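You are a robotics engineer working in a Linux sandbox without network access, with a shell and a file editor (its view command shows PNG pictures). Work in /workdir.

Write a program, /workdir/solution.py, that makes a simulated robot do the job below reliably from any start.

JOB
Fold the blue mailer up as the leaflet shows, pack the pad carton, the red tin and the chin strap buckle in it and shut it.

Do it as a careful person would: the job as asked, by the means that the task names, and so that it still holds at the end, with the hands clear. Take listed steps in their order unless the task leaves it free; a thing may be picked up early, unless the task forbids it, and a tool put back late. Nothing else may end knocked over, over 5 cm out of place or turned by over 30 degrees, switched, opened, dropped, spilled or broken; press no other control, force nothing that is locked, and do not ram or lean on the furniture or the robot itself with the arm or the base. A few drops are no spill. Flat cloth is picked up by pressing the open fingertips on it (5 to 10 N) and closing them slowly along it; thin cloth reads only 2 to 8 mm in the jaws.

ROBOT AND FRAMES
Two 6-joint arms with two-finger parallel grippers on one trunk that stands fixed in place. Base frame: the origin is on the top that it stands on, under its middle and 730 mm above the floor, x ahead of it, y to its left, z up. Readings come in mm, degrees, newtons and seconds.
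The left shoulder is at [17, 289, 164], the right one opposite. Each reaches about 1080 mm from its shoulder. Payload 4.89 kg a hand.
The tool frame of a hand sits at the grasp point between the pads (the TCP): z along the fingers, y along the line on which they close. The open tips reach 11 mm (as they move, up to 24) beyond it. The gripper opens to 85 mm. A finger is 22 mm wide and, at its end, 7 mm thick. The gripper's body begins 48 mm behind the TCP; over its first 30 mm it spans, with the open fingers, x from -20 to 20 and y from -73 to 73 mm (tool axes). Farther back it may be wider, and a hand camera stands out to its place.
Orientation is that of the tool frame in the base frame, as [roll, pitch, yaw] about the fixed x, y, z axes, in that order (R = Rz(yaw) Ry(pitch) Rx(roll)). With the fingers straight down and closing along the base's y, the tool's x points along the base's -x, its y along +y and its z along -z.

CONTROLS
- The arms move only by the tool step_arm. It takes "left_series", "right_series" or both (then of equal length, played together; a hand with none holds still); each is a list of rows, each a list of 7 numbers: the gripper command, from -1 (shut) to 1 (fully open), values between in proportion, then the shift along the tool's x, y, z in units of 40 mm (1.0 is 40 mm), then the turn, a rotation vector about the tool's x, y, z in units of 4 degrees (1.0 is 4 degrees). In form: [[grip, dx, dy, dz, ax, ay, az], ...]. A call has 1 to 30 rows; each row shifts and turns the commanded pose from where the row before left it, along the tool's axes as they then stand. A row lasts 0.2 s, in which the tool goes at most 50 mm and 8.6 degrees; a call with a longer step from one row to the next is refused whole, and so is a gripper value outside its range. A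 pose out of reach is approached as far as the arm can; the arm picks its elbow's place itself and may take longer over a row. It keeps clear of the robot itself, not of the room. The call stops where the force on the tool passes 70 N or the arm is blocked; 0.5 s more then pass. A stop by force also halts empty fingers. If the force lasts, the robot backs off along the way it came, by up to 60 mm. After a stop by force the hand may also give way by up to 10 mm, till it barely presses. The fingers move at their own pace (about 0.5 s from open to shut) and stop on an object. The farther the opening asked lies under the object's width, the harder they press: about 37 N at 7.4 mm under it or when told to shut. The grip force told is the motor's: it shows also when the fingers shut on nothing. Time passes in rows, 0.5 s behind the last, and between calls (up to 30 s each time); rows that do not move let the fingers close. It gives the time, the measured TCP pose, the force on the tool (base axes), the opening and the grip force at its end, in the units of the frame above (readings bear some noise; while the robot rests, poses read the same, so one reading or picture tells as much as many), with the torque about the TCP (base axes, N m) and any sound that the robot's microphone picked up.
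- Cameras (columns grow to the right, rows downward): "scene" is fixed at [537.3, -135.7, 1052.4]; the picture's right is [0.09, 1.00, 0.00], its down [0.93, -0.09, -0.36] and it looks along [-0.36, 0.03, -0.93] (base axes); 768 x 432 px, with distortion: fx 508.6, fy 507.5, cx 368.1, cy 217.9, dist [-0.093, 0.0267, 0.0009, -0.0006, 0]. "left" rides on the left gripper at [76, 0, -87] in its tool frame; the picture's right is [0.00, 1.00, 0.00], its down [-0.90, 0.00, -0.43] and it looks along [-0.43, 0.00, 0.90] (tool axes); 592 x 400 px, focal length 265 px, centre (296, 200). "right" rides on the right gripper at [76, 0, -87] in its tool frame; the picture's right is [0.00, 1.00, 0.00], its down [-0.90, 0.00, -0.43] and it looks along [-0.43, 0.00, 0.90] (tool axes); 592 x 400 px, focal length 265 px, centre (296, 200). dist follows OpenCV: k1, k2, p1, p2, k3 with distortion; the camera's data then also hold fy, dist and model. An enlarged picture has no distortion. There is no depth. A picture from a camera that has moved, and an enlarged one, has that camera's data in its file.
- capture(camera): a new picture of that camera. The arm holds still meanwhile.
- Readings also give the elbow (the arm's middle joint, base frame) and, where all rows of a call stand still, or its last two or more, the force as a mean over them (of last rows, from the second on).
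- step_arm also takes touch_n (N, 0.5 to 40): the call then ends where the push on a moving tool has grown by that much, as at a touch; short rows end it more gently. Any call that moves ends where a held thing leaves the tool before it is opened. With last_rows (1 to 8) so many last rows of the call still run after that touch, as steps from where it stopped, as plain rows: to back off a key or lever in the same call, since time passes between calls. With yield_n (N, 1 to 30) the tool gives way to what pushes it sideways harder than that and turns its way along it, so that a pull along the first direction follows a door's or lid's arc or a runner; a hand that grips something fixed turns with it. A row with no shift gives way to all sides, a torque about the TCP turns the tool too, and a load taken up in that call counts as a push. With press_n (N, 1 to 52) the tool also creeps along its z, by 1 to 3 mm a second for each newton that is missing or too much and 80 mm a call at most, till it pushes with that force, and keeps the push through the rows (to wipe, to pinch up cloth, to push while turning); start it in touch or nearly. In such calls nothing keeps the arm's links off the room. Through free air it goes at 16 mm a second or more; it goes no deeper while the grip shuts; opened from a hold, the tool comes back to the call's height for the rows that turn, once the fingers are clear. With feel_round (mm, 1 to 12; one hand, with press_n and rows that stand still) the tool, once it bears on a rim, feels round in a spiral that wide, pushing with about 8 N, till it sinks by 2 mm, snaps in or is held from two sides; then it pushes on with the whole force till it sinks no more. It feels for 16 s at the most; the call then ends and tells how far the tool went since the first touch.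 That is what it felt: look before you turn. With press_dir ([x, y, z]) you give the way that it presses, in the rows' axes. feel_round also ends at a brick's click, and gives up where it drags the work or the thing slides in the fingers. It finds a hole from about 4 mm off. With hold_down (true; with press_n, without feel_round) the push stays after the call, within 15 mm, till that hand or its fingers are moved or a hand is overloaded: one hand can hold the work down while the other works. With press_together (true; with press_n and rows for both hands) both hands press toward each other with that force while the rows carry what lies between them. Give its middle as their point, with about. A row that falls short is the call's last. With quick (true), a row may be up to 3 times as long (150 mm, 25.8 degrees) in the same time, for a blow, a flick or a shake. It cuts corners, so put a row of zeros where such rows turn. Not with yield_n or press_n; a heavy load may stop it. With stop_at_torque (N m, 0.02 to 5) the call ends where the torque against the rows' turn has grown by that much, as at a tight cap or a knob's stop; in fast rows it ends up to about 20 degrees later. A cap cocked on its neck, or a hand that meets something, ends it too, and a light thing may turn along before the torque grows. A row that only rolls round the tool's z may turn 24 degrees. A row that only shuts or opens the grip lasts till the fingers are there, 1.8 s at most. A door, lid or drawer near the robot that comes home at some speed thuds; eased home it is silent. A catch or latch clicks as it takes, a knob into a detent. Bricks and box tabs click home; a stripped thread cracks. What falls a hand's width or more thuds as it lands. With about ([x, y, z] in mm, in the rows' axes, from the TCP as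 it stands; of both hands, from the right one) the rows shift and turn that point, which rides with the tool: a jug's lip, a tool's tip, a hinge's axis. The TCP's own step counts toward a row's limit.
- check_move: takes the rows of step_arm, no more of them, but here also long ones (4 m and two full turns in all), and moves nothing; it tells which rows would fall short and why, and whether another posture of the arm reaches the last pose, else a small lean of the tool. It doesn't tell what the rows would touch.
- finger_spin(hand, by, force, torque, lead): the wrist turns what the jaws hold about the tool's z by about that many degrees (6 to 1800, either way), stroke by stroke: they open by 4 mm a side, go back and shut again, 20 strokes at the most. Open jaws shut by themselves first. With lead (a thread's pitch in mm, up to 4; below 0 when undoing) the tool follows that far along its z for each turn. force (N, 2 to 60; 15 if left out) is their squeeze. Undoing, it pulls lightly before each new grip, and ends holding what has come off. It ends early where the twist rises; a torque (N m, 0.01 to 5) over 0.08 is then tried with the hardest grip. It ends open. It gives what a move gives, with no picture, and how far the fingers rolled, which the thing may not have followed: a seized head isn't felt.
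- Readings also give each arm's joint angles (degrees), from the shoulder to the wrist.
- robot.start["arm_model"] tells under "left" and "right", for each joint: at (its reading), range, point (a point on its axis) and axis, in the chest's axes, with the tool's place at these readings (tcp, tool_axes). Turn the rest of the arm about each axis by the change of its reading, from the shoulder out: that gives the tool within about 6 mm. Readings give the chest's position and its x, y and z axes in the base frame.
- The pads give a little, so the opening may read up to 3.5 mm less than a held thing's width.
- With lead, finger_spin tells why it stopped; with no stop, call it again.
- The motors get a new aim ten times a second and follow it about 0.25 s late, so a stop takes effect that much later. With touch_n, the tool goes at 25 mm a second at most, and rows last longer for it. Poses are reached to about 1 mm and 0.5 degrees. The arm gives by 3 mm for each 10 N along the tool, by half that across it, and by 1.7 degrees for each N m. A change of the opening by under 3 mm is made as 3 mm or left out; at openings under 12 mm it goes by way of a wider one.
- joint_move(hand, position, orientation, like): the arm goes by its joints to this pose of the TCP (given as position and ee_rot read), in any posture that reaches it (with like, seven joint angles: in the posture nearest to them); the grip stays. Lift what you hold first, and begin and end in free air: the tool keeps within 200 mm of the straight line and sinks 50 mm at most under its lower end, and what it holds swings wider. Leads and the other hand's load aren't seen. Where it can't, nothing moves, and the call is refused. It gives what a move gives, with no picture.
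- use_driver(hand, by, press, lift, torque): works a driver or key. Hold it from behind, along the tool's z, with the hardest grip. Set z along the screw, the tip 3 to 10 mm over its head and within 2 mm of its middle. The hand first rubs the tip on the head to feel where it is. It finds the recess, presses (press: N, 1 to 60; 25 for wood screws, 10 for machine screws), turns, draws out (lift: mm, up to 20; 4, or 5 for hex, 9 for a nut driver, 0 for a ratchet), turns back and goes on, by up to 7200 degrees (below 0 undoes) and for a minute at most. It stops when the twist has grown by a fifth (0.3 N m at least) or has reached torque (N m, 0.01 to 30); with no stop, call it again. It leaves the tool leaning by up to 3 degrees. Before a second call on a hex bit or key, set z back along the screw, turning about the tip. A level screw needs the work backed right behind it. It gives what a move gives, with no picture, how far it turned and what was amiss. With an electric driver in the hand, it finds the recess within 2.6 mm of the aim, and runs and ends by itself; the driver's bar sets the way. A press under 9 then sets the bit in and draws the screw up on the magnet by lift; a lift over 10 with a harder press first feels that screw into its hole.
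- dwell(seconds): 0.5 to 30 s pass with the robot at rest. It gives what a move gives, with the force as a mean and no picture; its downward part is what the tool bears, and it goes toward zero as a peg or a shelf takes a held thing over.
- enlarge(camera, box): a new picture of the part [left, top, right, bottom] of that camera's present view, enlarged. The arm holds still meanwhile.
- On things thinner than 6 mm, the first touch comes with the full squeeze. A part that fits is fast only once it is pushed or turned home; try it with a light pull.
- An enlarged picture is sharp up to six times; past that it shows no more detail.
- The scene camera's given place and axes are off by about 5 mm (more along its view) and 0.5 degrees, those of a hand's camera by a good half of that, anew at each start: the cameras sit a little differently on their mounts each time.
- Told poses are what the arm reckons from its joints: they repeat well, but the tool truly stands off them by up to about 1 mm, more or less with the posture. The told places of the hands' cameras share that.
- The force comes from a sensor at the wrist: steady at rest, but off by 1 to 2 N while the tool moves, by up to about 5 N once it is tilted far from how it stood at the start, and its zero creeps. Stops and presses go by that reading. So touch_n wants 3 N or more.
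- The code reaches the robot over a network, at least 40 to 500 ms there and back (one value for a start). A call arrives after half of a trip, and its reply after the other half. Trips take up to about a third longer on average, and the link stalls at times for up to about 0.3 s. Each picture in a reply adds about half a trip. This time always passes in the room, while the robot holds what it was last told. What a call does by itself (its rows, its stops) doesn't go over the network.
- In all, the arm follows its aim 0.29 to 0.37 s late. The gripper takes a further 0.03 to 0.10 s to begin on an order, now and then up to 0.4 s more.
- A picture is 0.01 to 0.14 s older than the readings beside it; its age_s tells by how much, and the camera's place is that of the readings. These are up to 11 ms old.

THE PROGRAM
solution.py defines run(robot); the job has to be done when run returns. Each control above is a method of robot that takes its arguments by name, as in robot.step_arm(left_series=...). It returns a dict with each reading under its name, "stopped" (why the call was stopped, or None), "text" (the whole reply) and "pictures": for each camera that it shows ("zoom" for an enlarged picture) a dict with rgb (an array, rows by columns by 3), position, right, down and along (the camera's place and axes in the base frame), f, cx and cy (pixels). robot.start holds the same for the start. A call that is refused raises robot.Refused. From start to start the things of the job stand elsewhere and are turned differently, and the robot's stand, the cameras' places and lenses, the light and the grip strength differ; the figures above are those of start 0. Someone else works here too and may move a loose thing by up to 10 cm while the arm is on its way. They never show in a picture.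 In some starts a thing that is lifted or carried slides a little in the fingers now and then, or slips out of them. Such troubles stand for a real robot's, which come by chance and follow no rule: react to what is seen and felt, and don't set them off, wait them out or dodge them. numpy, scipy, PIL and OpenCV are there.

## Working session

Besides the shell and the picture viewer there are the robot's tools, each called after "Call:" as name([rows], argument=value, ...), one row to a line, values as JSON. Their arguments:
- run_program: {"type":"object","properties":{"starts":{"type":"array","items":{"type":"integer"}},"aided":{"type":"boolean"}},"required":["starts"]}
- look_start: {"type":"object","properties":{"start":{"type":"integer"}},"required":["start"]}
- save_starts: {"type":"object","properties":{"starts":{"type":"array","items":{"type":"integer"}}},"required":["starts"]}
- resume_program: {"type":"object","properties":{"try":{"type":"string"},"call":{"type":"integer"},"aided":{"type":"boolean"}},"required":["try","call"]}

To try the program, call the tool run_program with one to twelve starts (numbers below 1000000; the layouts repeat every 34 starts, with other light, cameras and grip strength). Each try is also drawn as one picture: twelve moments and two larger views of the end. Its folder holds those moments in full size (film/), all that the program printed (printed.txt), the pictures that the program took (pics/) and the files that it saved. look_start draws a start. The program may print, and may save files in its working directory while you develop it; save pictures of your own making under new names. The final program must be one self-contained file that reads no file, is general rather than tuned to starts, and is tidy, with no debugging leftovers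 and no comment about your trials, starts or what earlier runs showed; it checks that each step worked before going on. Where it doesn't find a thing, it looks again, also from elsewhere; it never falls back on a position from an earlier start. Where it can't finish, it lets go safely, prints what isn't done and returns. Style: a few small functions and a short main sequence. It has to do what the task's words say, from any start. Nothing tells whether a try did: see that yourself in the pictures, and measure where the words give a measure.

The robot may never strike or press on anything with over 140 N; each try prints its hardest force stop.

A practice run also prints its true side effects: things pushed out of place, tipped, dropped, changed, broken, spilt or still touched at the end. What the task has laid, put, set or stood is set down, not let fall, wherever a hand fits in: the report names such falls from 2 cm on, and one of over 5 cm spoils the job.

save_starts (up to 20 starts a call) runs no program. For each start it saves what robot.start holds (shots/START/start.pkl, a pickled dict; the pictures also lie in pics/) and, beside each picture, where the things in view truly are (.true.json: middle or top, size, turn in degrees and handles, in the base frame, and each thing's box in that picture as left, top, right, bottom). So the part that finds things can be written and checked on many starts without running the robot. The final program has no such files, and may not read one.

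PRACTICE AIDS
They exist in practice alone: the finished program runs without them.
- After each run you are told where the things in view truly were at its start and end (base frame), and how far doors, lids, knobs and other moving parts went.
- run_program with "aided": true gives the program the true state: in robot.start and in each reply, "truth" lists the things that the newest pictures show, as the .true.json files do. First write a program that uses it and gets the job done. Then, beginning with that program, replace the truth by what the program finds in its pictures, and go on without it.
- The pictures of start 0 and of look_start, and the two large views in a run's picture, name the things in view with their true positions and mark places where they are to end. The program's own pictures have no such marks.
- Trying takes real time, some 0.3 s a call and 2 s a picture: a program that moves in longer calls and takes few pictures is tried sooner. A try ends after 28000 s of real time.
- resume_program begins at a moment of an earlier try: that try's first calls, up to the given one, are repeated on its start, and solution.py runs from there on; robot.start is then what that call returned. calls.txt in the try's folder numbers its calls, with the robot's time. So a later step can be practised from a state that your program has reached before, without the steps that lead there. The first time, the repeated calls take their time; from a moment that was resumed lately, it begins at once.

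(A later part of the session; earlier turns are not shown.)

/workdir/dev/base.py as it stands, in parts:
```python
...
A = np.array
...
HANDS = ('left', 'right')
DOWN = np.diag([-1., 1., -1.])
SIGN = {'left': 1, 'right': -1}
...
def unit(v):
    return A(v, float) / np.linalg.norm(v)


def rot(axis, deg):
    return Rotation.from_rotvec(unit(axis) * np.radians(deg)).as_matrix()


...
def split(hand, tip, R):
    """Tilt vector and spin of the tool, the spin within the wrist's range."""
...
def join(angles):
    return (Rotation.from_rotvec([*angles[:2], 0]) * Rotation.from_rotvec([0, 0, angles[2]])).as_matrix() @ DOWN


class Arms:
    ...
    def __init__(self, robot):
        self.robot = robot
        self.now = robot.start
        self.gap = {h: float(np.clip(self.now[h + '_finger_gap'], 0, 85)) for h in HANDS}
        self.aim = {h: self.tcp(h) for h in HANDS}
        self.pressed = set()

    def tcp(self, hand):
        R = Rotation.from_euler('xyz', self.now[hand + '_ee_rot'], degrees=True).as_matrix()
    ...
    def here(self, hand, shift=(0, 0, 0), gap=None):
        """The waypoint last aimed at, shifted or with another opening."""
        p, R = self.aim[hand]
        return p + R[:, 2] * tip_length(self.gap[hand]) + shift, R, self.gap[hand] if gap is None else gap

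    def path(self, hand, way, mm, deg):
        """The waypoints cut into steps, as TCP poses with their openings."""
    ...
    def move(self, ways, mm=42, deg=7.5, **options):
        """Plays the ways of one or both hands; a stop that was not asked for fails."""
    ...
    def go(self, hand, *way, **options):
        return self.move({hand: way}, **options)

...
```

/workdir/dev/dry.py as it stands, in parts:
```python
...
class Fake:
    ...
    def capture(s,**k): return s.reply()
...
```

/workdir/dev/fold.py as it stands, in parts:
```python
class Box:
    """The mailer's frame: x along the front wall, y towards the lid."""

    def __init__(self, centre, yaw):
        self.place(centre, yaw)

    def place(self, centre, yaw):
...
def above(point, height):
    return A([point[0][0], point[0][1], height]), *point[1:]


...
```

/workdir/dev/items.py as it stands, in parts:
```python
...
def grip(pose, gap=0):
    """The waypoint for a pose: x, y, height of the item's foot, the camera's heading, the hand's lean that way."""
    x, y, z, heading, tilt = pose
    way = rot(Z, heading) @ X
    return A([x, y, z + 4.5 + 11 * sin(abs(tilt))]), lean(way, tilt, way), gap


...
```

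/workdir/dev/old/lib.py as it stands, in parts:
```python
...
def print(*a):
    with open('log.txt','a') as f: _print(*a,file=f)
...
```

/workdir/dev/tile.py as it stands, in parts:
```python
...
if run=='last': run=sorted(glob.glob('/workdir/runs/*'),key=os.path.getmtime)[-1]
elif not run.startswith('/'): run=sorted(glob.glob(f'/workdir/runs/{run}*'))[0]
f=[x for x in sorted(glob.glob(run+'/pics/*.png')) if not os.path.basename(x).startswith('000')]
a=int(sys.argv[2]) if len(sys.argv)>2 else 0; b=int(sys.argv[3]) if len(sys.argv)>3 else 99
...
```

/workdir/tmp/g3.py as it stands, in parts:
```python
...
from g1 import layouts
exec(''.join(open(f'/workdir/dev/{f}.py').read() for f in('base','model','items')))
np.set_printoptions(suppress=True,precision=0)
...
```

View /workdir/tmp/a.png

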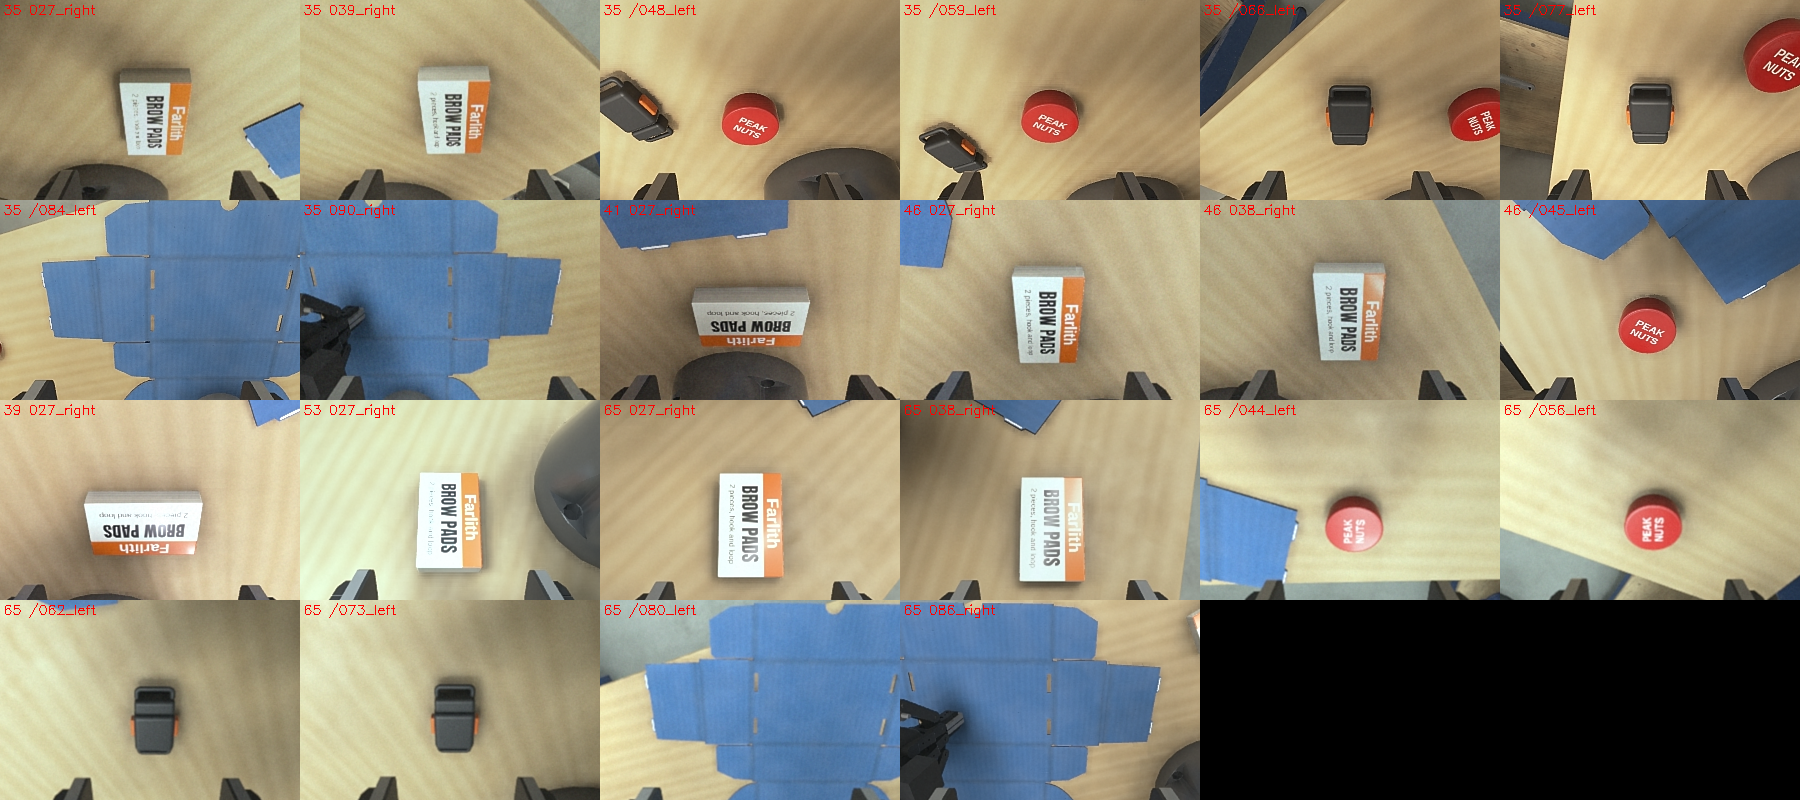

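```bash
cd /workdir; cat > dev/model.py <<'E'


def blank():
    """The flat mailer's panels as name: (parent, outline); an outline's last side is its crease."""
    both = lambda half: half + [(-u, v) for u, v in half[::-1]]
    panels = {'base': (None, both([(93.3, -56.5), (93.3, 56.5)])),
              'front': ('base', both([(-90, -56.5), (-90, -119)])),
              'back': ('base', both([(90, 56.5), (90, 118.7)])),
              'lid': ('back', both([(82.4, 118.7), (82.4, 229.5)])),
              'tuck': ('lid', both([(78, 229.5), (78, 264), (75, 275), (67, 283), (56, 286)]))}
    ear = [(90, 60), (143, 60), (143, 99.5), (118, 114.5), (90, 116)]
    wing = [(82.4 + p, 118.7 + s) for p, s in ((0, 3), (15, 8), (30, 19), (42, 33), (54, 50), (54, 84.5), (0, 103.5))]
    for side in (-1, 1):
        half = {'front ear': ('front', [(u, -v) for u, v in ear[::-1]]), 'back ear': ('back', ear), 'wing': ('lid', wing),
                'outer': ('base', [(93.3, -58), (156.3, -58), (156.3, 58), (93.3, 58)]),
                'ridge': (('outer', side), [(156.3, -54), (163.2, -54), (163.2, 54), (156.3, 54)]),
                'inner': (('ridge', side), [(163.2, -54), (225, -51), (225, 51), (163.2, 54)])}
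        panels.update({(name, side): (parent, [(side * u, v) for u, v in outline[::side]]) for name, (parent, outline) in half.items()})
    return {name: (parent, A([(u, v, 1.5) for u, v in outline])) for name, (parent, outline) in panels.items()}


def within(points, outline):
    sides = np.roll(outline, -1, 0) - outline
    return (np.cross(sides, points[:, None] - outline)[..., 2] > 0).all(1)


def cut_edges():
    """Points along the blank's cut edges, with the way off the card there and the number of their panel."""
    found = []
    for number, (_, outline) in enumerate(PANELS.values()):
        for a, b in zip(outline, outline[1:]):
            n = int(np.linalg.norm(b - a) / 7)
            found += [[*a + (b - a) * (i + .5) / n, *unit(np.cross(b - a, Z)), number] for i in range(n)]
    found = A(found)
    found = found[~np.any([within(found[:, :3] + found[:, 3:6], outline) for _, outline in PANELS.values()], 0)]
    return found[:, :3], found[:, 3:6], found[:, 6].astype(int)


PANELS = blank()
RIM, OFF, OWNER = cut_edges()


def frames(centre, yaw, angles):
    """The panels' turns and shifts from the flat blank's frame to the base frame."""
    out = {None: (rot(Z, yaw), A([centre[0], centre[1], 0.]))}
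    for name, (parent, outline) in PANELS.items():
        R, t = out[parent]
        turn = rot(outline[-1] - outline[0], -angles.get(name, 0))
        out[name] = R @ turn, t + R @ (outline[0] - turn @ outline[0])
    return [A([out[name][i] for name in PANELS]) for i in (0, 1)]


def outlines(centre, yaw, angles):
    return [outline @ R.T + t for (_, outline), R, t in zip(PANELS.values(), *frames(centre, yaw, angles))]
E
cat > dev/see.py <<'E'


def ramp(value, zero, one):
    return np.clip((value - zero) / (one - zero), 0, 1)


class View:
    """A hand camera's picture. The mount's error, a shift (mm) and a turn (degrees), is shared by a hand's pictures."""

    def __init__(self, picture, gap, mount):
        self.rgb = cv2.GaussianBlur(picture['rgb'].astype('f4'), (0, 0), .6)
        self.position, self.f, self.middle = A(picture['position']), picture['f'], A([picture['cx'], picture['cy']]) - .5
        self.axes, self.mount = A([picture[way] for way in ('right', 'down', 'along')]).T, mount
        row, column = np.indices(self.rgb.shape[:2])
        aside = np.abs(column - self.middle[0])
        self.clear = ((row < 218 + .42 * np.maximum(aside - 110, 0)) | (aside < gap - 18) & (row < 300)).astype('f4')
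        red, green, blue = np.moveaxis(self.rgb + 4, 2, 0)
        self.cool, self.warm, self.light = (blue - red) / (blue + red), (red - green) / (red + green), (red + green + blue) / 3
        self.blue = ramp(self.cool, .13, .21)

    def eye(self):
        return self.position + self.axes @ self.mount[:3]

    def pixels(self, points):
        d = (points - self.eye()) @ self.axes @ Rotation.from_rotvec(self.mount[3:], degrees=True).as_matrix()
        return self.middle + self.f * d[..., :2] / np.maximum(d[..., 2:], 1)

    def read(self, image, pixels):
        return cv2.remap(image.astype('f4'), pixels.astype('f4'), None, cv2.INTER_LINEAR)

    def plan(self, image, grid):
        """An image of this view laid on a grid of points, and where it is seen at all."""
        pixels = self.pixels(grid)
        return self.read(image, pixels), self.read(self.clear, pixels) > .99

    def shadow(self, points, z):
        """The places at height z that these points hide."""
        eye = self.eye()
        return eye + (points - eye) * (eye[2] - z) / np.maximum(eye[2] - points[:, 2:], 60)


def grid(x0, x1, y0, y1, z, step):
    x, y = np.meshgrid(np.arange(x0, x1, step), np.arange(y0, y1, step))
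    return np.dstack([x, y, x * 0 + z])


def match(shade, points, shapes, yaws, ring):
    """Score, place and yaw at which the shapes cover the shade best, with none of it in a ring round them."""
    step, found = points[0, 1, 0] - points[0, 0, 0], []
    for yaw in yaws:
        polygons = [polygon[:, :2] / step for polygon in shapes(yaw)]
        size = int(max(np.abs(polygon).max() for polygon in polygons) + ring / step + 2)
        inside = np.zeros((2 * size + 1,) * 2, np.uint8)
        for polygon in polygons:
            cv2.fillConvexPoly(inside, cv2.convexHull(np.round((polygon + size) * 16).astype(np.int32)), 1, shift=4)
        around = (cv2.distanceTransform(1 - inside, cv2.DIST_L2, 3) <= ring / step) & (inside == 0)
        kernel = cv2.GaussianBlur((inside / inside.sum() - around / around.sum()).astype('f4'), (0, 0), 1.5)
        _, score, _, (i, j) = cv2.minMaxLoc(cv2.filter2D(shade.astype('f4'), -1, kernel))
        found.append((score, yaw, points[j, i, :2]))
    score, yaw, place = max(found, key=lambda entry: entry[0])
    return score, place, yaw


def mosaic(views, shade, points):
    """The mean of the views' shades on the grid; a neutral value where none sees it."""
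    plans = [view.plan(shade(view), points) for view in views]
    return (sum(plan * seen for plan, seen in plans) + .003) / (sum(seen for _, seen in plans) + .01)


def visible_rim(view, centre, yaw, angles):
    """The cut edges that a view shows: their numbers, flat places on the face it sees, pixels and outward ways there."""
    Rs, ts = frames(centre, yaw, angles)
    eyes = np.einsum('kij,ki->kj', Rs, view.eye() - ts)
    sight = eyes[OWNER] - RIM
    flat = RIM + 1.5 * np.sign(sight[:, 2:]) * Z
    world = lambda points: np.einsum('nij,nj->ni', Rs[OWNER], points) + ts[OWNER]
    shown = np.abs(sight[:, 2]) > .15 * np.linalg.norm(sight, axis=1)
    for k, (_, outline) in enumerate(PANELS.values()):
        start = (world(flat - 2 * OFF) - ts[k]) @ Rs[k]
        part = (1.5 - start[:, 2:]) / (eyes[k, 2] - start[:, 2:])
        shown &= (OWNER == k) | (part[:, 0] < 0) | ~within(start + part * (eyes[k] - start), outline)
    pixels = view.pixels(world(flat))
    along = view.pixels(world(flat + np.cross(Z, OFF))) - pixels
    out = along[:, ::-1] * [1, -1] / np.maximum(np.linalg.norm(along, axis=1, keepdims=True), 1e-6)
    out *= np.sign(np.sum(out * (view.pixels(world(flat + OFF)) - pixels), 1, keepdims=True))
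    shown &= (view.read(view.clear, pixels[:, None] + out[:, None] * [[-4], [4]]) > .99).all(1)
    return np.flatnonzero(shown), flat[shown], pixels[shown], out[shown]


def rim_offsets(view, pixels, out, reach):
    """How far out from each pixel the nearest end of the blue lies; nan where there is none within reach."""
    if not len(pixels):
        return np.zeros(0)
    offsets = np.arange(-reach - 2, reach + 2.1, .5)
    line = pixels[:, None] + out[:, None] * offsets[:, None]
    blue = view.read(view.blue, line) > .5
    drop = np.maximum(-np.gradient(view.read(view.rgb[..., 2] - view.rgb[..., 0], line), axis=1), 0) ** 2
    ends = blue[:, :-4] & blue[:, 2:-2] & blue[:, 3:-1] & ~blue[:, 4:]
    nearest = np.where(ends, np.abs(offsets[4:]), 99).argmin(1)
    drop *= np.abs(offsets - offsets[4:][nearest, None]) < 2.1
    return np.where(ends.any(1), drop @ offsets / (drop.sum(1) + 1e-6), np.nan)


def fit(box, views, mounts=(), reaches=(12, 6, 3, 2)):
    """Fits the box's place, its bent creases and the mounts given to the edges seen; gives the share that agrees."""
    names = [name for name in box.angles if box.angles[name]]
    start = np.hstack([box.c[:2], box.yaw, [box.angles[name] for name in names], *mounts])
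    sure = np.hstack([[.03] * 3, [.15] * len(names), [.3, .3, .3, 2, 2, 2] * len(mounts)])
    def apply(x):
        box.place(x[:2], x[2])
        box.angles.update(zip(names, x[3:]))
        for mount, values in zip(mounts, x[3 + len(names):].reshape(-1, 6)):
            mount[:] = values
    def misses(x):
        apply(x)
        Rs, ts = frames(box.c, box.yaw, box.angles)
        return np.hstack([np.sum((view.pixels(np.einsum('nij,nj->ni', Rs[owner], flat) + ts[owner]) - pixels) * out, 1) - offset
                          for view, owner, flat, pixels, out, offset in marks] + [(x - start) * sure])
    x = start
    for reach in reaches:
        marks, count = [], 0
        for view in views:
            numbers, *rim = visible_rim(view, box.c, box.yaw, box.angles)
            offset = rim_offsets(view, *rim[1:], reach)
            marks.append([view] + [column[np.isfinite(offset)] for column in (OWNER[numbers], *rim, offset)])
            count += len(numbers)
        x = least_squares(misses, x, loss='cauchy', f_scale=reach / 3, max_nfev=12).x
    return np.sum(np.abs(misses(x)[:-len(x)]) < 1.2) / max(count, 40)


def picture(arms, hand):
    return View(arms.robot.capture(camera=hand)['pictures'][hand], arms.now[hand + '_finger_gap'], arms.mount[hand])


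def survey_poses(hand):
    sign = SIGN[hand]
    return [A([x, sign * y - 40, z, sign * heading, tilt]) for x, y, z, heading, tilt in
            ((290, 190, 300, -90, 15), (310, 60, 180, 180, 0), (260, 60, 250, 90, 0), (400, 220, 330, 15, 20))]


def survey(arms):
    """Pictures of the whole table from both hands, each from several sides."""
    arms.move({hand: [above(arms.here(hand), 380), (A([430, SIGN[hand] * 250 - 40, 380]), DOWN, 85)] for hand in HANDS})
    views = []
    for hand in HANDS:
        for pose in survey_poses(hand):
            arms.go(hand, grip(pose, 85), grip(pose, 85))
            views.append(picture(arms, hand))
    return views


def find_blank(box, views):
    points = grid(-250, 560, -550, 500, 3, 5)
    score, place, yaw = match(mosaic(views, lambda view: view.blue, points), points,
                              lambda yaw: outlines((0, 0), yaw, {}), range(0, 360, 3), 20)
    box.place(place, yaw)
    return score
E
python3 - <<'E'
s=open('/workdir/dev/fold.py').read()
s=s.replace('''    def __init__(self, centre, yaw):
        self.place(centre, yaw)
''','''    def __init__(self, centre=(0, 0), yaw=0):
        self.angles = {}
        self.place(centre, yaw)
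''')
open('/workdir/dev/fold.py','w').write(s)
s=open('/workdir/dev/base.py').read()
s=s.replace('''        self.pressed = set()
''','''        self.pressed = set()
        self.mount = {h: np.zeros(6) for h in HANDS}
''')
open('/workdir/dev/base.py','w').write(s)
E
cat > dev/off.py <<'E'
"""offline helpers: from off import *"""
import sys,json,glob,os,time
exec(''.join(open(f'/workdir/dev/{f}.py').read() for f in('base','model','see','items','fold','lid')))
np.set_printoptions(suppress=True,precision=2,linewidth=200)
def load(run,gap=85):
    """views and truths of a run, in order"""
    run=glob.glob(f'/workdir/runs/{run}*')[0]; M={h:np.zeros(6) for h in HANDS}; V=[]
    TT=[json.loads(l) for l in open(run+'/truth.txt')] if os.path.exists(run+'/truth.txt') else []
    fs=[f for f in sorted(glob.glob(run+'/pics/*.png'),key=lambda f:int(os.path.basename(f).split('_')[0])) if '000_' not in f and('left' in f or 'right' in f)]
    for i,f in enumerate(fs):
        p=json.load(open(f[:-4]+'.json')); p['rgb']=cv2.imread(f)[:,:,::-1]; h='left' if 'left' in f else 'right'
        v=View(p,gap,M[h]); v.file=f; v.hand=h; v.T={t['name']:t for t in TT[i][1]} if len(TT)==len(fs) else {}; V.append(v)
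    return V,M
def draw(view,box,s=1):
    im=cv2.resize(cv2.imread(view.file),None,fx=s,fy=s,interpolation=cv2.INTER_CUBIC)
    n,flat,px,out=visible_rim(view,box.c,box.yaw,box.angles); o=rim_offsets(view,px,out,3)
    for p,d in zip(px,o): cv2.circle(im,np.round(((p+.5)*s-.5)*16).astype(int).tolist(),int(16*1.2),(0,0,255) if not np.isfinite(d) else (0,255,0) if abs(d)<1.2 else (0,255,255),-1,cv2.LINE_AA,4)
    cv2.putText(im,os.path.basename(view.file)[:-4],(3,16),0,.55,(0,0,255),2)
    return im
def sheet(ims,cols=3):
    ims=list(ims)
    while len(ims)%cols: ims.append(ims[0]*0)
    cv2.imwrite('/workdir/tmp/a.png',np.vstack([np.hstack(ims[i:i+cols]) for i in range(0,len(ims),cols)]))
E
cat > tmp/v1.py <<'E'
import sys; sys.path[:0]=['/workdir/dev']
from off import *
for n in(35,41,46,39,53,65):
    V,M=load(f'041_start{n}'); t=time.time(); box=Box(); s=find_blank(box,V[:8]); m=V[0].T.get('blue mailer') or V[1].T['blue mailer']
    print(n,round(s,2),box.c[:2],box.yaw,'true',m['centre'],m['yaw'],f'{time.time()-t:.1f}s')
    q=fit(box,V[:8],list(M.values()),(12,8,5,3,2)); print('  ',round(q,2),box.c[:2],round(box.yaw,2),M,f'{time.time()-t:.1f}s')
    if n==46: sheet([draw(v,box) for v in V[:8]])
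E
python3 tmp/v1.py
```

```text
35 0.73 [195. -30.] 75 true [194.0, -32.0, 2.0] 75.0 0.4s
   0.81 [194.93 -31.36] 74.82 {'left': array([ 1.04,  0.83, -2.98, -0.18, -0.27, -0.11]), 'right': array([-3.09,  2.29, -1.31, -0.22, -0.14, -0.04])} 0.7s
41 0.71 [165. -15.] 78 true [163.0, -19.0, 2.0] 77.0 0.4s
   0.8 [163.25 -18.32] 76.71 {'left': array([ 1.01,  0.81,  1.93,  0.03,  0.18, -0.08]), 'right': array([-1.16,  2.82,  0.54, -0.26,  0.07, -0.03])} 0.7s
46 0.76 [215.  55.] 117 true [210.0, 54.0, 2.0] 118.0 0.4s
   0.75 [211.43  55.06] 117.4 {'left': array([ 1.11, -1.11, -2.47, -0.11, -0.11,  0.14]), 'right': array([ 1.3 ,  2.87,  0.19, -0.07, -0.  , -0.19])} 0.7s
39 0.76 [230.  10.] 102 true [225.0, 10.0, 2.0] 103.0 0.4s
   0.73 [225.42  10.25] 103.17 {'left': array([-0.13,  0.78,  2.51, -0.16,  0.16, -0.3 ]), 'right': array([ 2.08, -0.8 ,  2.62, -0.03,  0.36, -0.31])} 0.7s
53 0.76 [235.   5.] 87 true [235.0, 5.0, 2.0] 86.0 0.4s
   0.76 [234.27   3.96] 86.23 {'left': array([ 0.84, -0.62,  0.74, -0.28,  0.47,  0.41]), 'right': array([-1.37,  2.31, -2.88, -0.21,  0.34, -0.21])} 0.7s
65 0.8 [ 280. -155.] 72 true [280.0, -154.0, 2.0] 71.0 0.4s
   0.76 [ 280.37 -153.64] 70.88 {'left': array([-3.38, -1.52, -1.49, -0.01,  0.02, -0.3 ]), 'right': array([-1.09, -1.4 ,  1.75,  0.36, -0.02, -0.18])} 0.8s
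```

View /workdir/tmp/a.png

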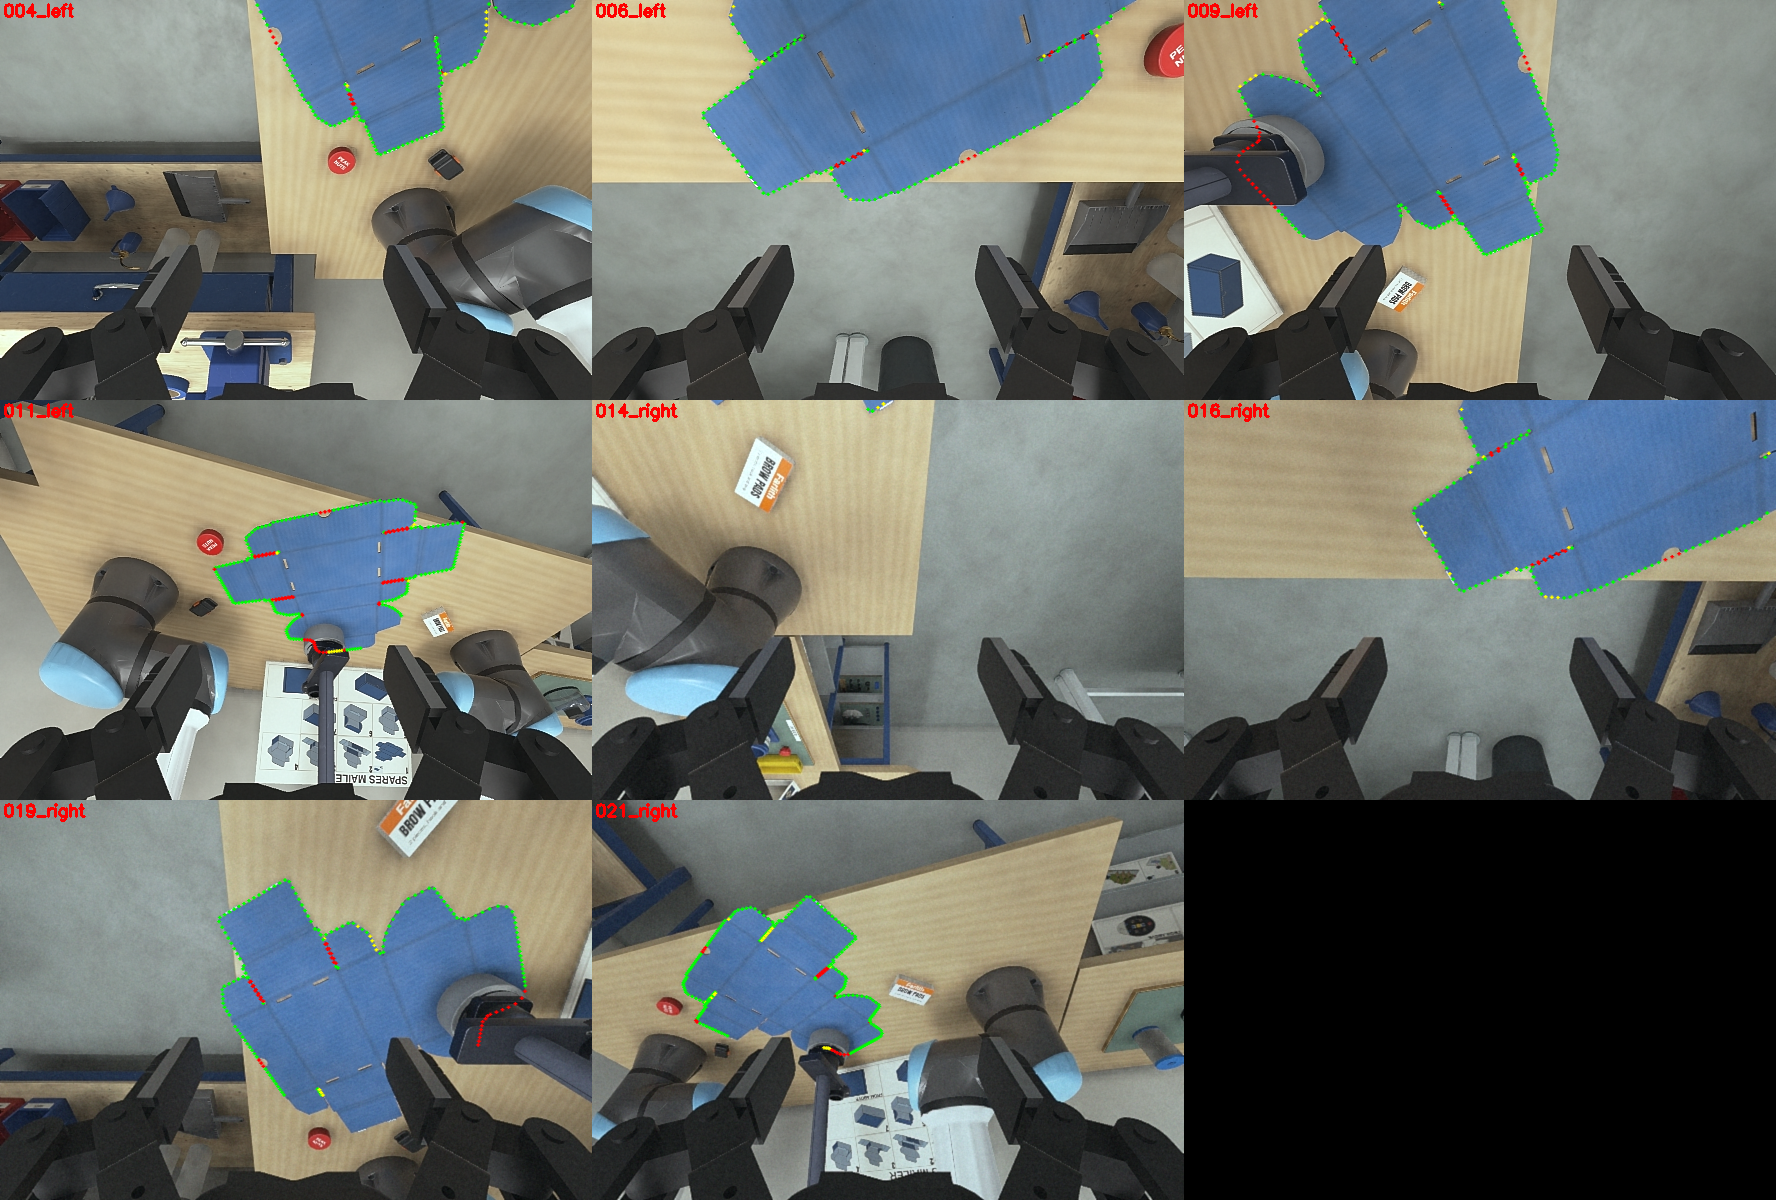

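```bash
cd /workdir && ls dev tmp | head -100 && wc -l dev/*.py && cat dev/b.sh && cat dev/base.py
```

```text
dev:
b.sh
base.py
dbg.py
dry.py
e5.py
e6.py
e7.py
e8.py
e9.py
fold.py
items.py
kin.py
lid.py
model.py
off.py
old
p.sh
see.py
sweep.py
tile.py

tmp:
a.png
b.png
c1.py
edge.py
g1.py
g2.py
g3.py
g4.py
g5.py
g6.py
geo.py
gl.py
k.py
log.txt
m0.png
m1.png
m2.png
mont.py
o.txt
rect.py
s1.py
top.py
v1.py
  165 dev/base.py
   55 dev/dbg.py
   70 dev/dry.py
   17 dev/e5.py
   20 dev/e6.py
    6 dev/e7.py
   26 dev/e8.py
   17 dev/e9.py
  255 dev/fold.py
  210 dev/items.py
   38 dev/kin.py
   78 dev/lid.py
   54 dev/model.py
   23 dev/off.py
  157 dev/see.py
   16 dev/sweep.py
   14 dev/tile.py
 1221 total
#!/bin/bash
cd /workdir/dev; cat base.py model.py see.py items.py fold.py lid.py dbg.py $1.py > /workdir/solution.py; python3 -m py_compile /workdir/solution.py
import re

import numpy as np
import cv2
from scipy.optimize import least_squares
from scipy.spatial.distance import cdist
from scipy.spatial.transform import Rotation

A = np.array
X, Y, Z = np.eye(3)
HANDS = ('left', 'right')
DOWN = np.diag([-1., 1., -1.])
SIGN = {'left': 1, 'right': -1}
SHOULDER = {hand: A([60., 420 * sign, 164]) for hand, sign in SIGN.items()}


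class Failed(Exception):
    """A step did not work."""


def unit(v):
    return A(v, float) / np.linalg.norm(v)


def rot(axis, deg):
    return Rotation.from_rotvec(unit(axis) * np.radians(deg)).as_matrix()


def cos(deg):
    return np.cos(np.radians(deg))


def sin(deg):
    return np.sin(np.radians(deg))


def tool(z, x):
    """Tool axes with the fingers along z and the camera towards x."""
    z = unit(z)
    x = unit(x - z * np.dot(x, z))
    return np.column_stack([x, np.cross(z, x), z])


def lean(towards, deg, camera):
    """Fingers down, camera as given, then the hand tilted to one side."""
    return rot(np.cross(Z, towards), deg) @ tool(-Z, camera)


def tip_length(gap):
    """How far the fingertips reach beyond the TCP at this opening."""
    return np.sqrt(57.5 ** 2 - (gap / 2 - 5.7) ** 2) - 33


def other(hand):
    return HANDS[hand == 'left']


def bearing(hand, tip, R):
    """The direction of the arm's plane, in degrees."""
    x, y, _ = tip - 260 * R[:, 2] - SHOULDER[hand]
    return np.degrees(np.arctan2(y, x) + SIGN[hand] * np.arcsin(min(134 / np.hypot(x, y), 1)))


def wrap(angle, middle=0):
    return (angle - middle + 180) % 360 - 180 + middle


def split(hand, tip, R):
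    """Tilt vector and spin of the tool, the spin within the wrist's range."""
    axis = np.cross(-Z, R[:, 2])
    tilt = axis / max(np.linalg.norm(axis), 1e-9) * np.arccos(np.clip(-R[2, 2], -1, 1))
    x = Rotation.from_rotvec(-tilt).apply(R[:, 0])
    spin = wrap(np.degrees(np.arctan2(-x[1], -x[0])), bearing(hand, tip, R))
    return A([tilt[0], tilt[1], np.radians(spin)])


def join(angles):
    return (Rotation.from_rotvec([*angles[:2], 0]) * Rotation.from_rotvec([0, 0, angles[2]])).as_matrix() @ DOWN


class Arms:
    """Moves the hands along waypoints (fingertip position, axes, opening)."""

    def __init__(self, robot):
        self.robot = robot
        self.now = robot.start
        self.gap = {h: float(np.clip(self.now[h + '_finger_gap'], 0, 85)) for h in HANDS}
        self.aim = {h: self.tcp(h) for h in HANDS}
        self.pressed = set()
        self.mount = {h: np.zeros(6) for h in HANDS}

    def tcp(self, hand):
        R = Rotation.from_euler('xyz', self.now[hand + '_ee_rot'], degrees=True).as_matrix()
        return A(self.now[hand + '_position'], float), R

    def tip(self, hand):
        p, R = self.tcp(hand)
        return p + R[:, 2] * tip_length(self.now[hand + '_finger_gap'])

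    def force(self, hand):
        return A(self.now[hand + '_contact_force'], float)

    def here(self, hand, shift=(0, 0, 0), gap=None):
        """The waypoint last aimed at, shifted or with another opening."""
        p, R = self.aim[hand]
        return p + R[:, 2] * tip_length(self.gap[hand]) + shift, R, self.gap[hand] if gap is None else gap

    def path(self, hand, way, mm, deg):
        """The waypoints cut into steps, as TCP poses with their openings."""
        p, R = self.aim[hand]
        steps = []
        for tip, R1, gap in way:
            tip0 = p + R[:, 2] * tip_length(gap)
            a0, a1 = split(hand, tip0, R), split(hand, tip, R1)
            turn = np.degrees(np.linalg.norm(a1 - a0))
            n = int(max(np.linalg.norm(tip - tip0) / mm, turn / deg) - 1e-3) + 1
            for t in np.arange(1, n + 1) / n:
                R = join(a0 + (a1 - a0) * t)
                p = tip0 + (tip - tip0) * t - R[:, 2] * tip_length(gap)
                steps.append((p, R, gap))
        return steps

    def rows(self, hand, steps):
        rows = []
        for q, Q, gap in steps:
            p, R = self.aim[hand]
            turn = Rotation.from_matrix(R.T @ Q).as_rotvec(degrees=True)
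            rows.append([float(v) for v in (gap / 42.5 - 1, *R.T @ (q - p) / 40, *turn / 4)])
            self.aim[hand], self.gap[hand] = (q, Q), gap
        return rows

    def sync(self, *hands):
        self.aim.update({h: self.tcp(h) for h in hands})

    def move(self, ways, mm=42, deg=7.5, **options):
        """Plays the ways of one or both hands; a stop that was not asked for fails."""
        paths = {h: self.path(h, way, mm, deg) for h, way in ways.items()}
        n = max(map(len, paths.values()))
        for i in range(0, n, 30):
            series = {h + '_series': self.rows(h, (path + path[-1:] * n)[i:min(i + 30, n)]) for h, path in paths.items()}
            self.now = self.robot.step_arm(**series, **options)
            stopped = self.now['stopped'] or ('out of reach' in self.now['text'] and 'a pose is out of reach')
            if stopped or 'press_n' in options:
                self.sync(*ways)
            if stopped and 'left the tool' in stopped:
                row = i + int(re.search(r'row (\d+)', stopped).group(1)) - 1
                rest = {h: [(p + R[:, 2] * tip_length(gap), R, gap) for p, R, gap in path[row:] or path[-1:]]
                        for h, path in paths.items()}
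                return self.move(rest, mm, deg, **options)
            if stopped and 'as was asked' in stopped:
                return True
            if stopped:
                raise Failed(stopped)
        return False

    def go(self, hand, *way, **options):
        return self.move({hand: way}, **options)

    def press(self, hand, direction, newtons, *way, **options):
        along = self.aim[hand][1].T @ unit(direction)
        self.pressed.add(hand)
        return self.go(hand, *way, press_n=newtons, press_dir=along.tolist(), **options)

    def wait(self, seconds):
        self.now = self.robot.dwell(seconds=seconds)
```

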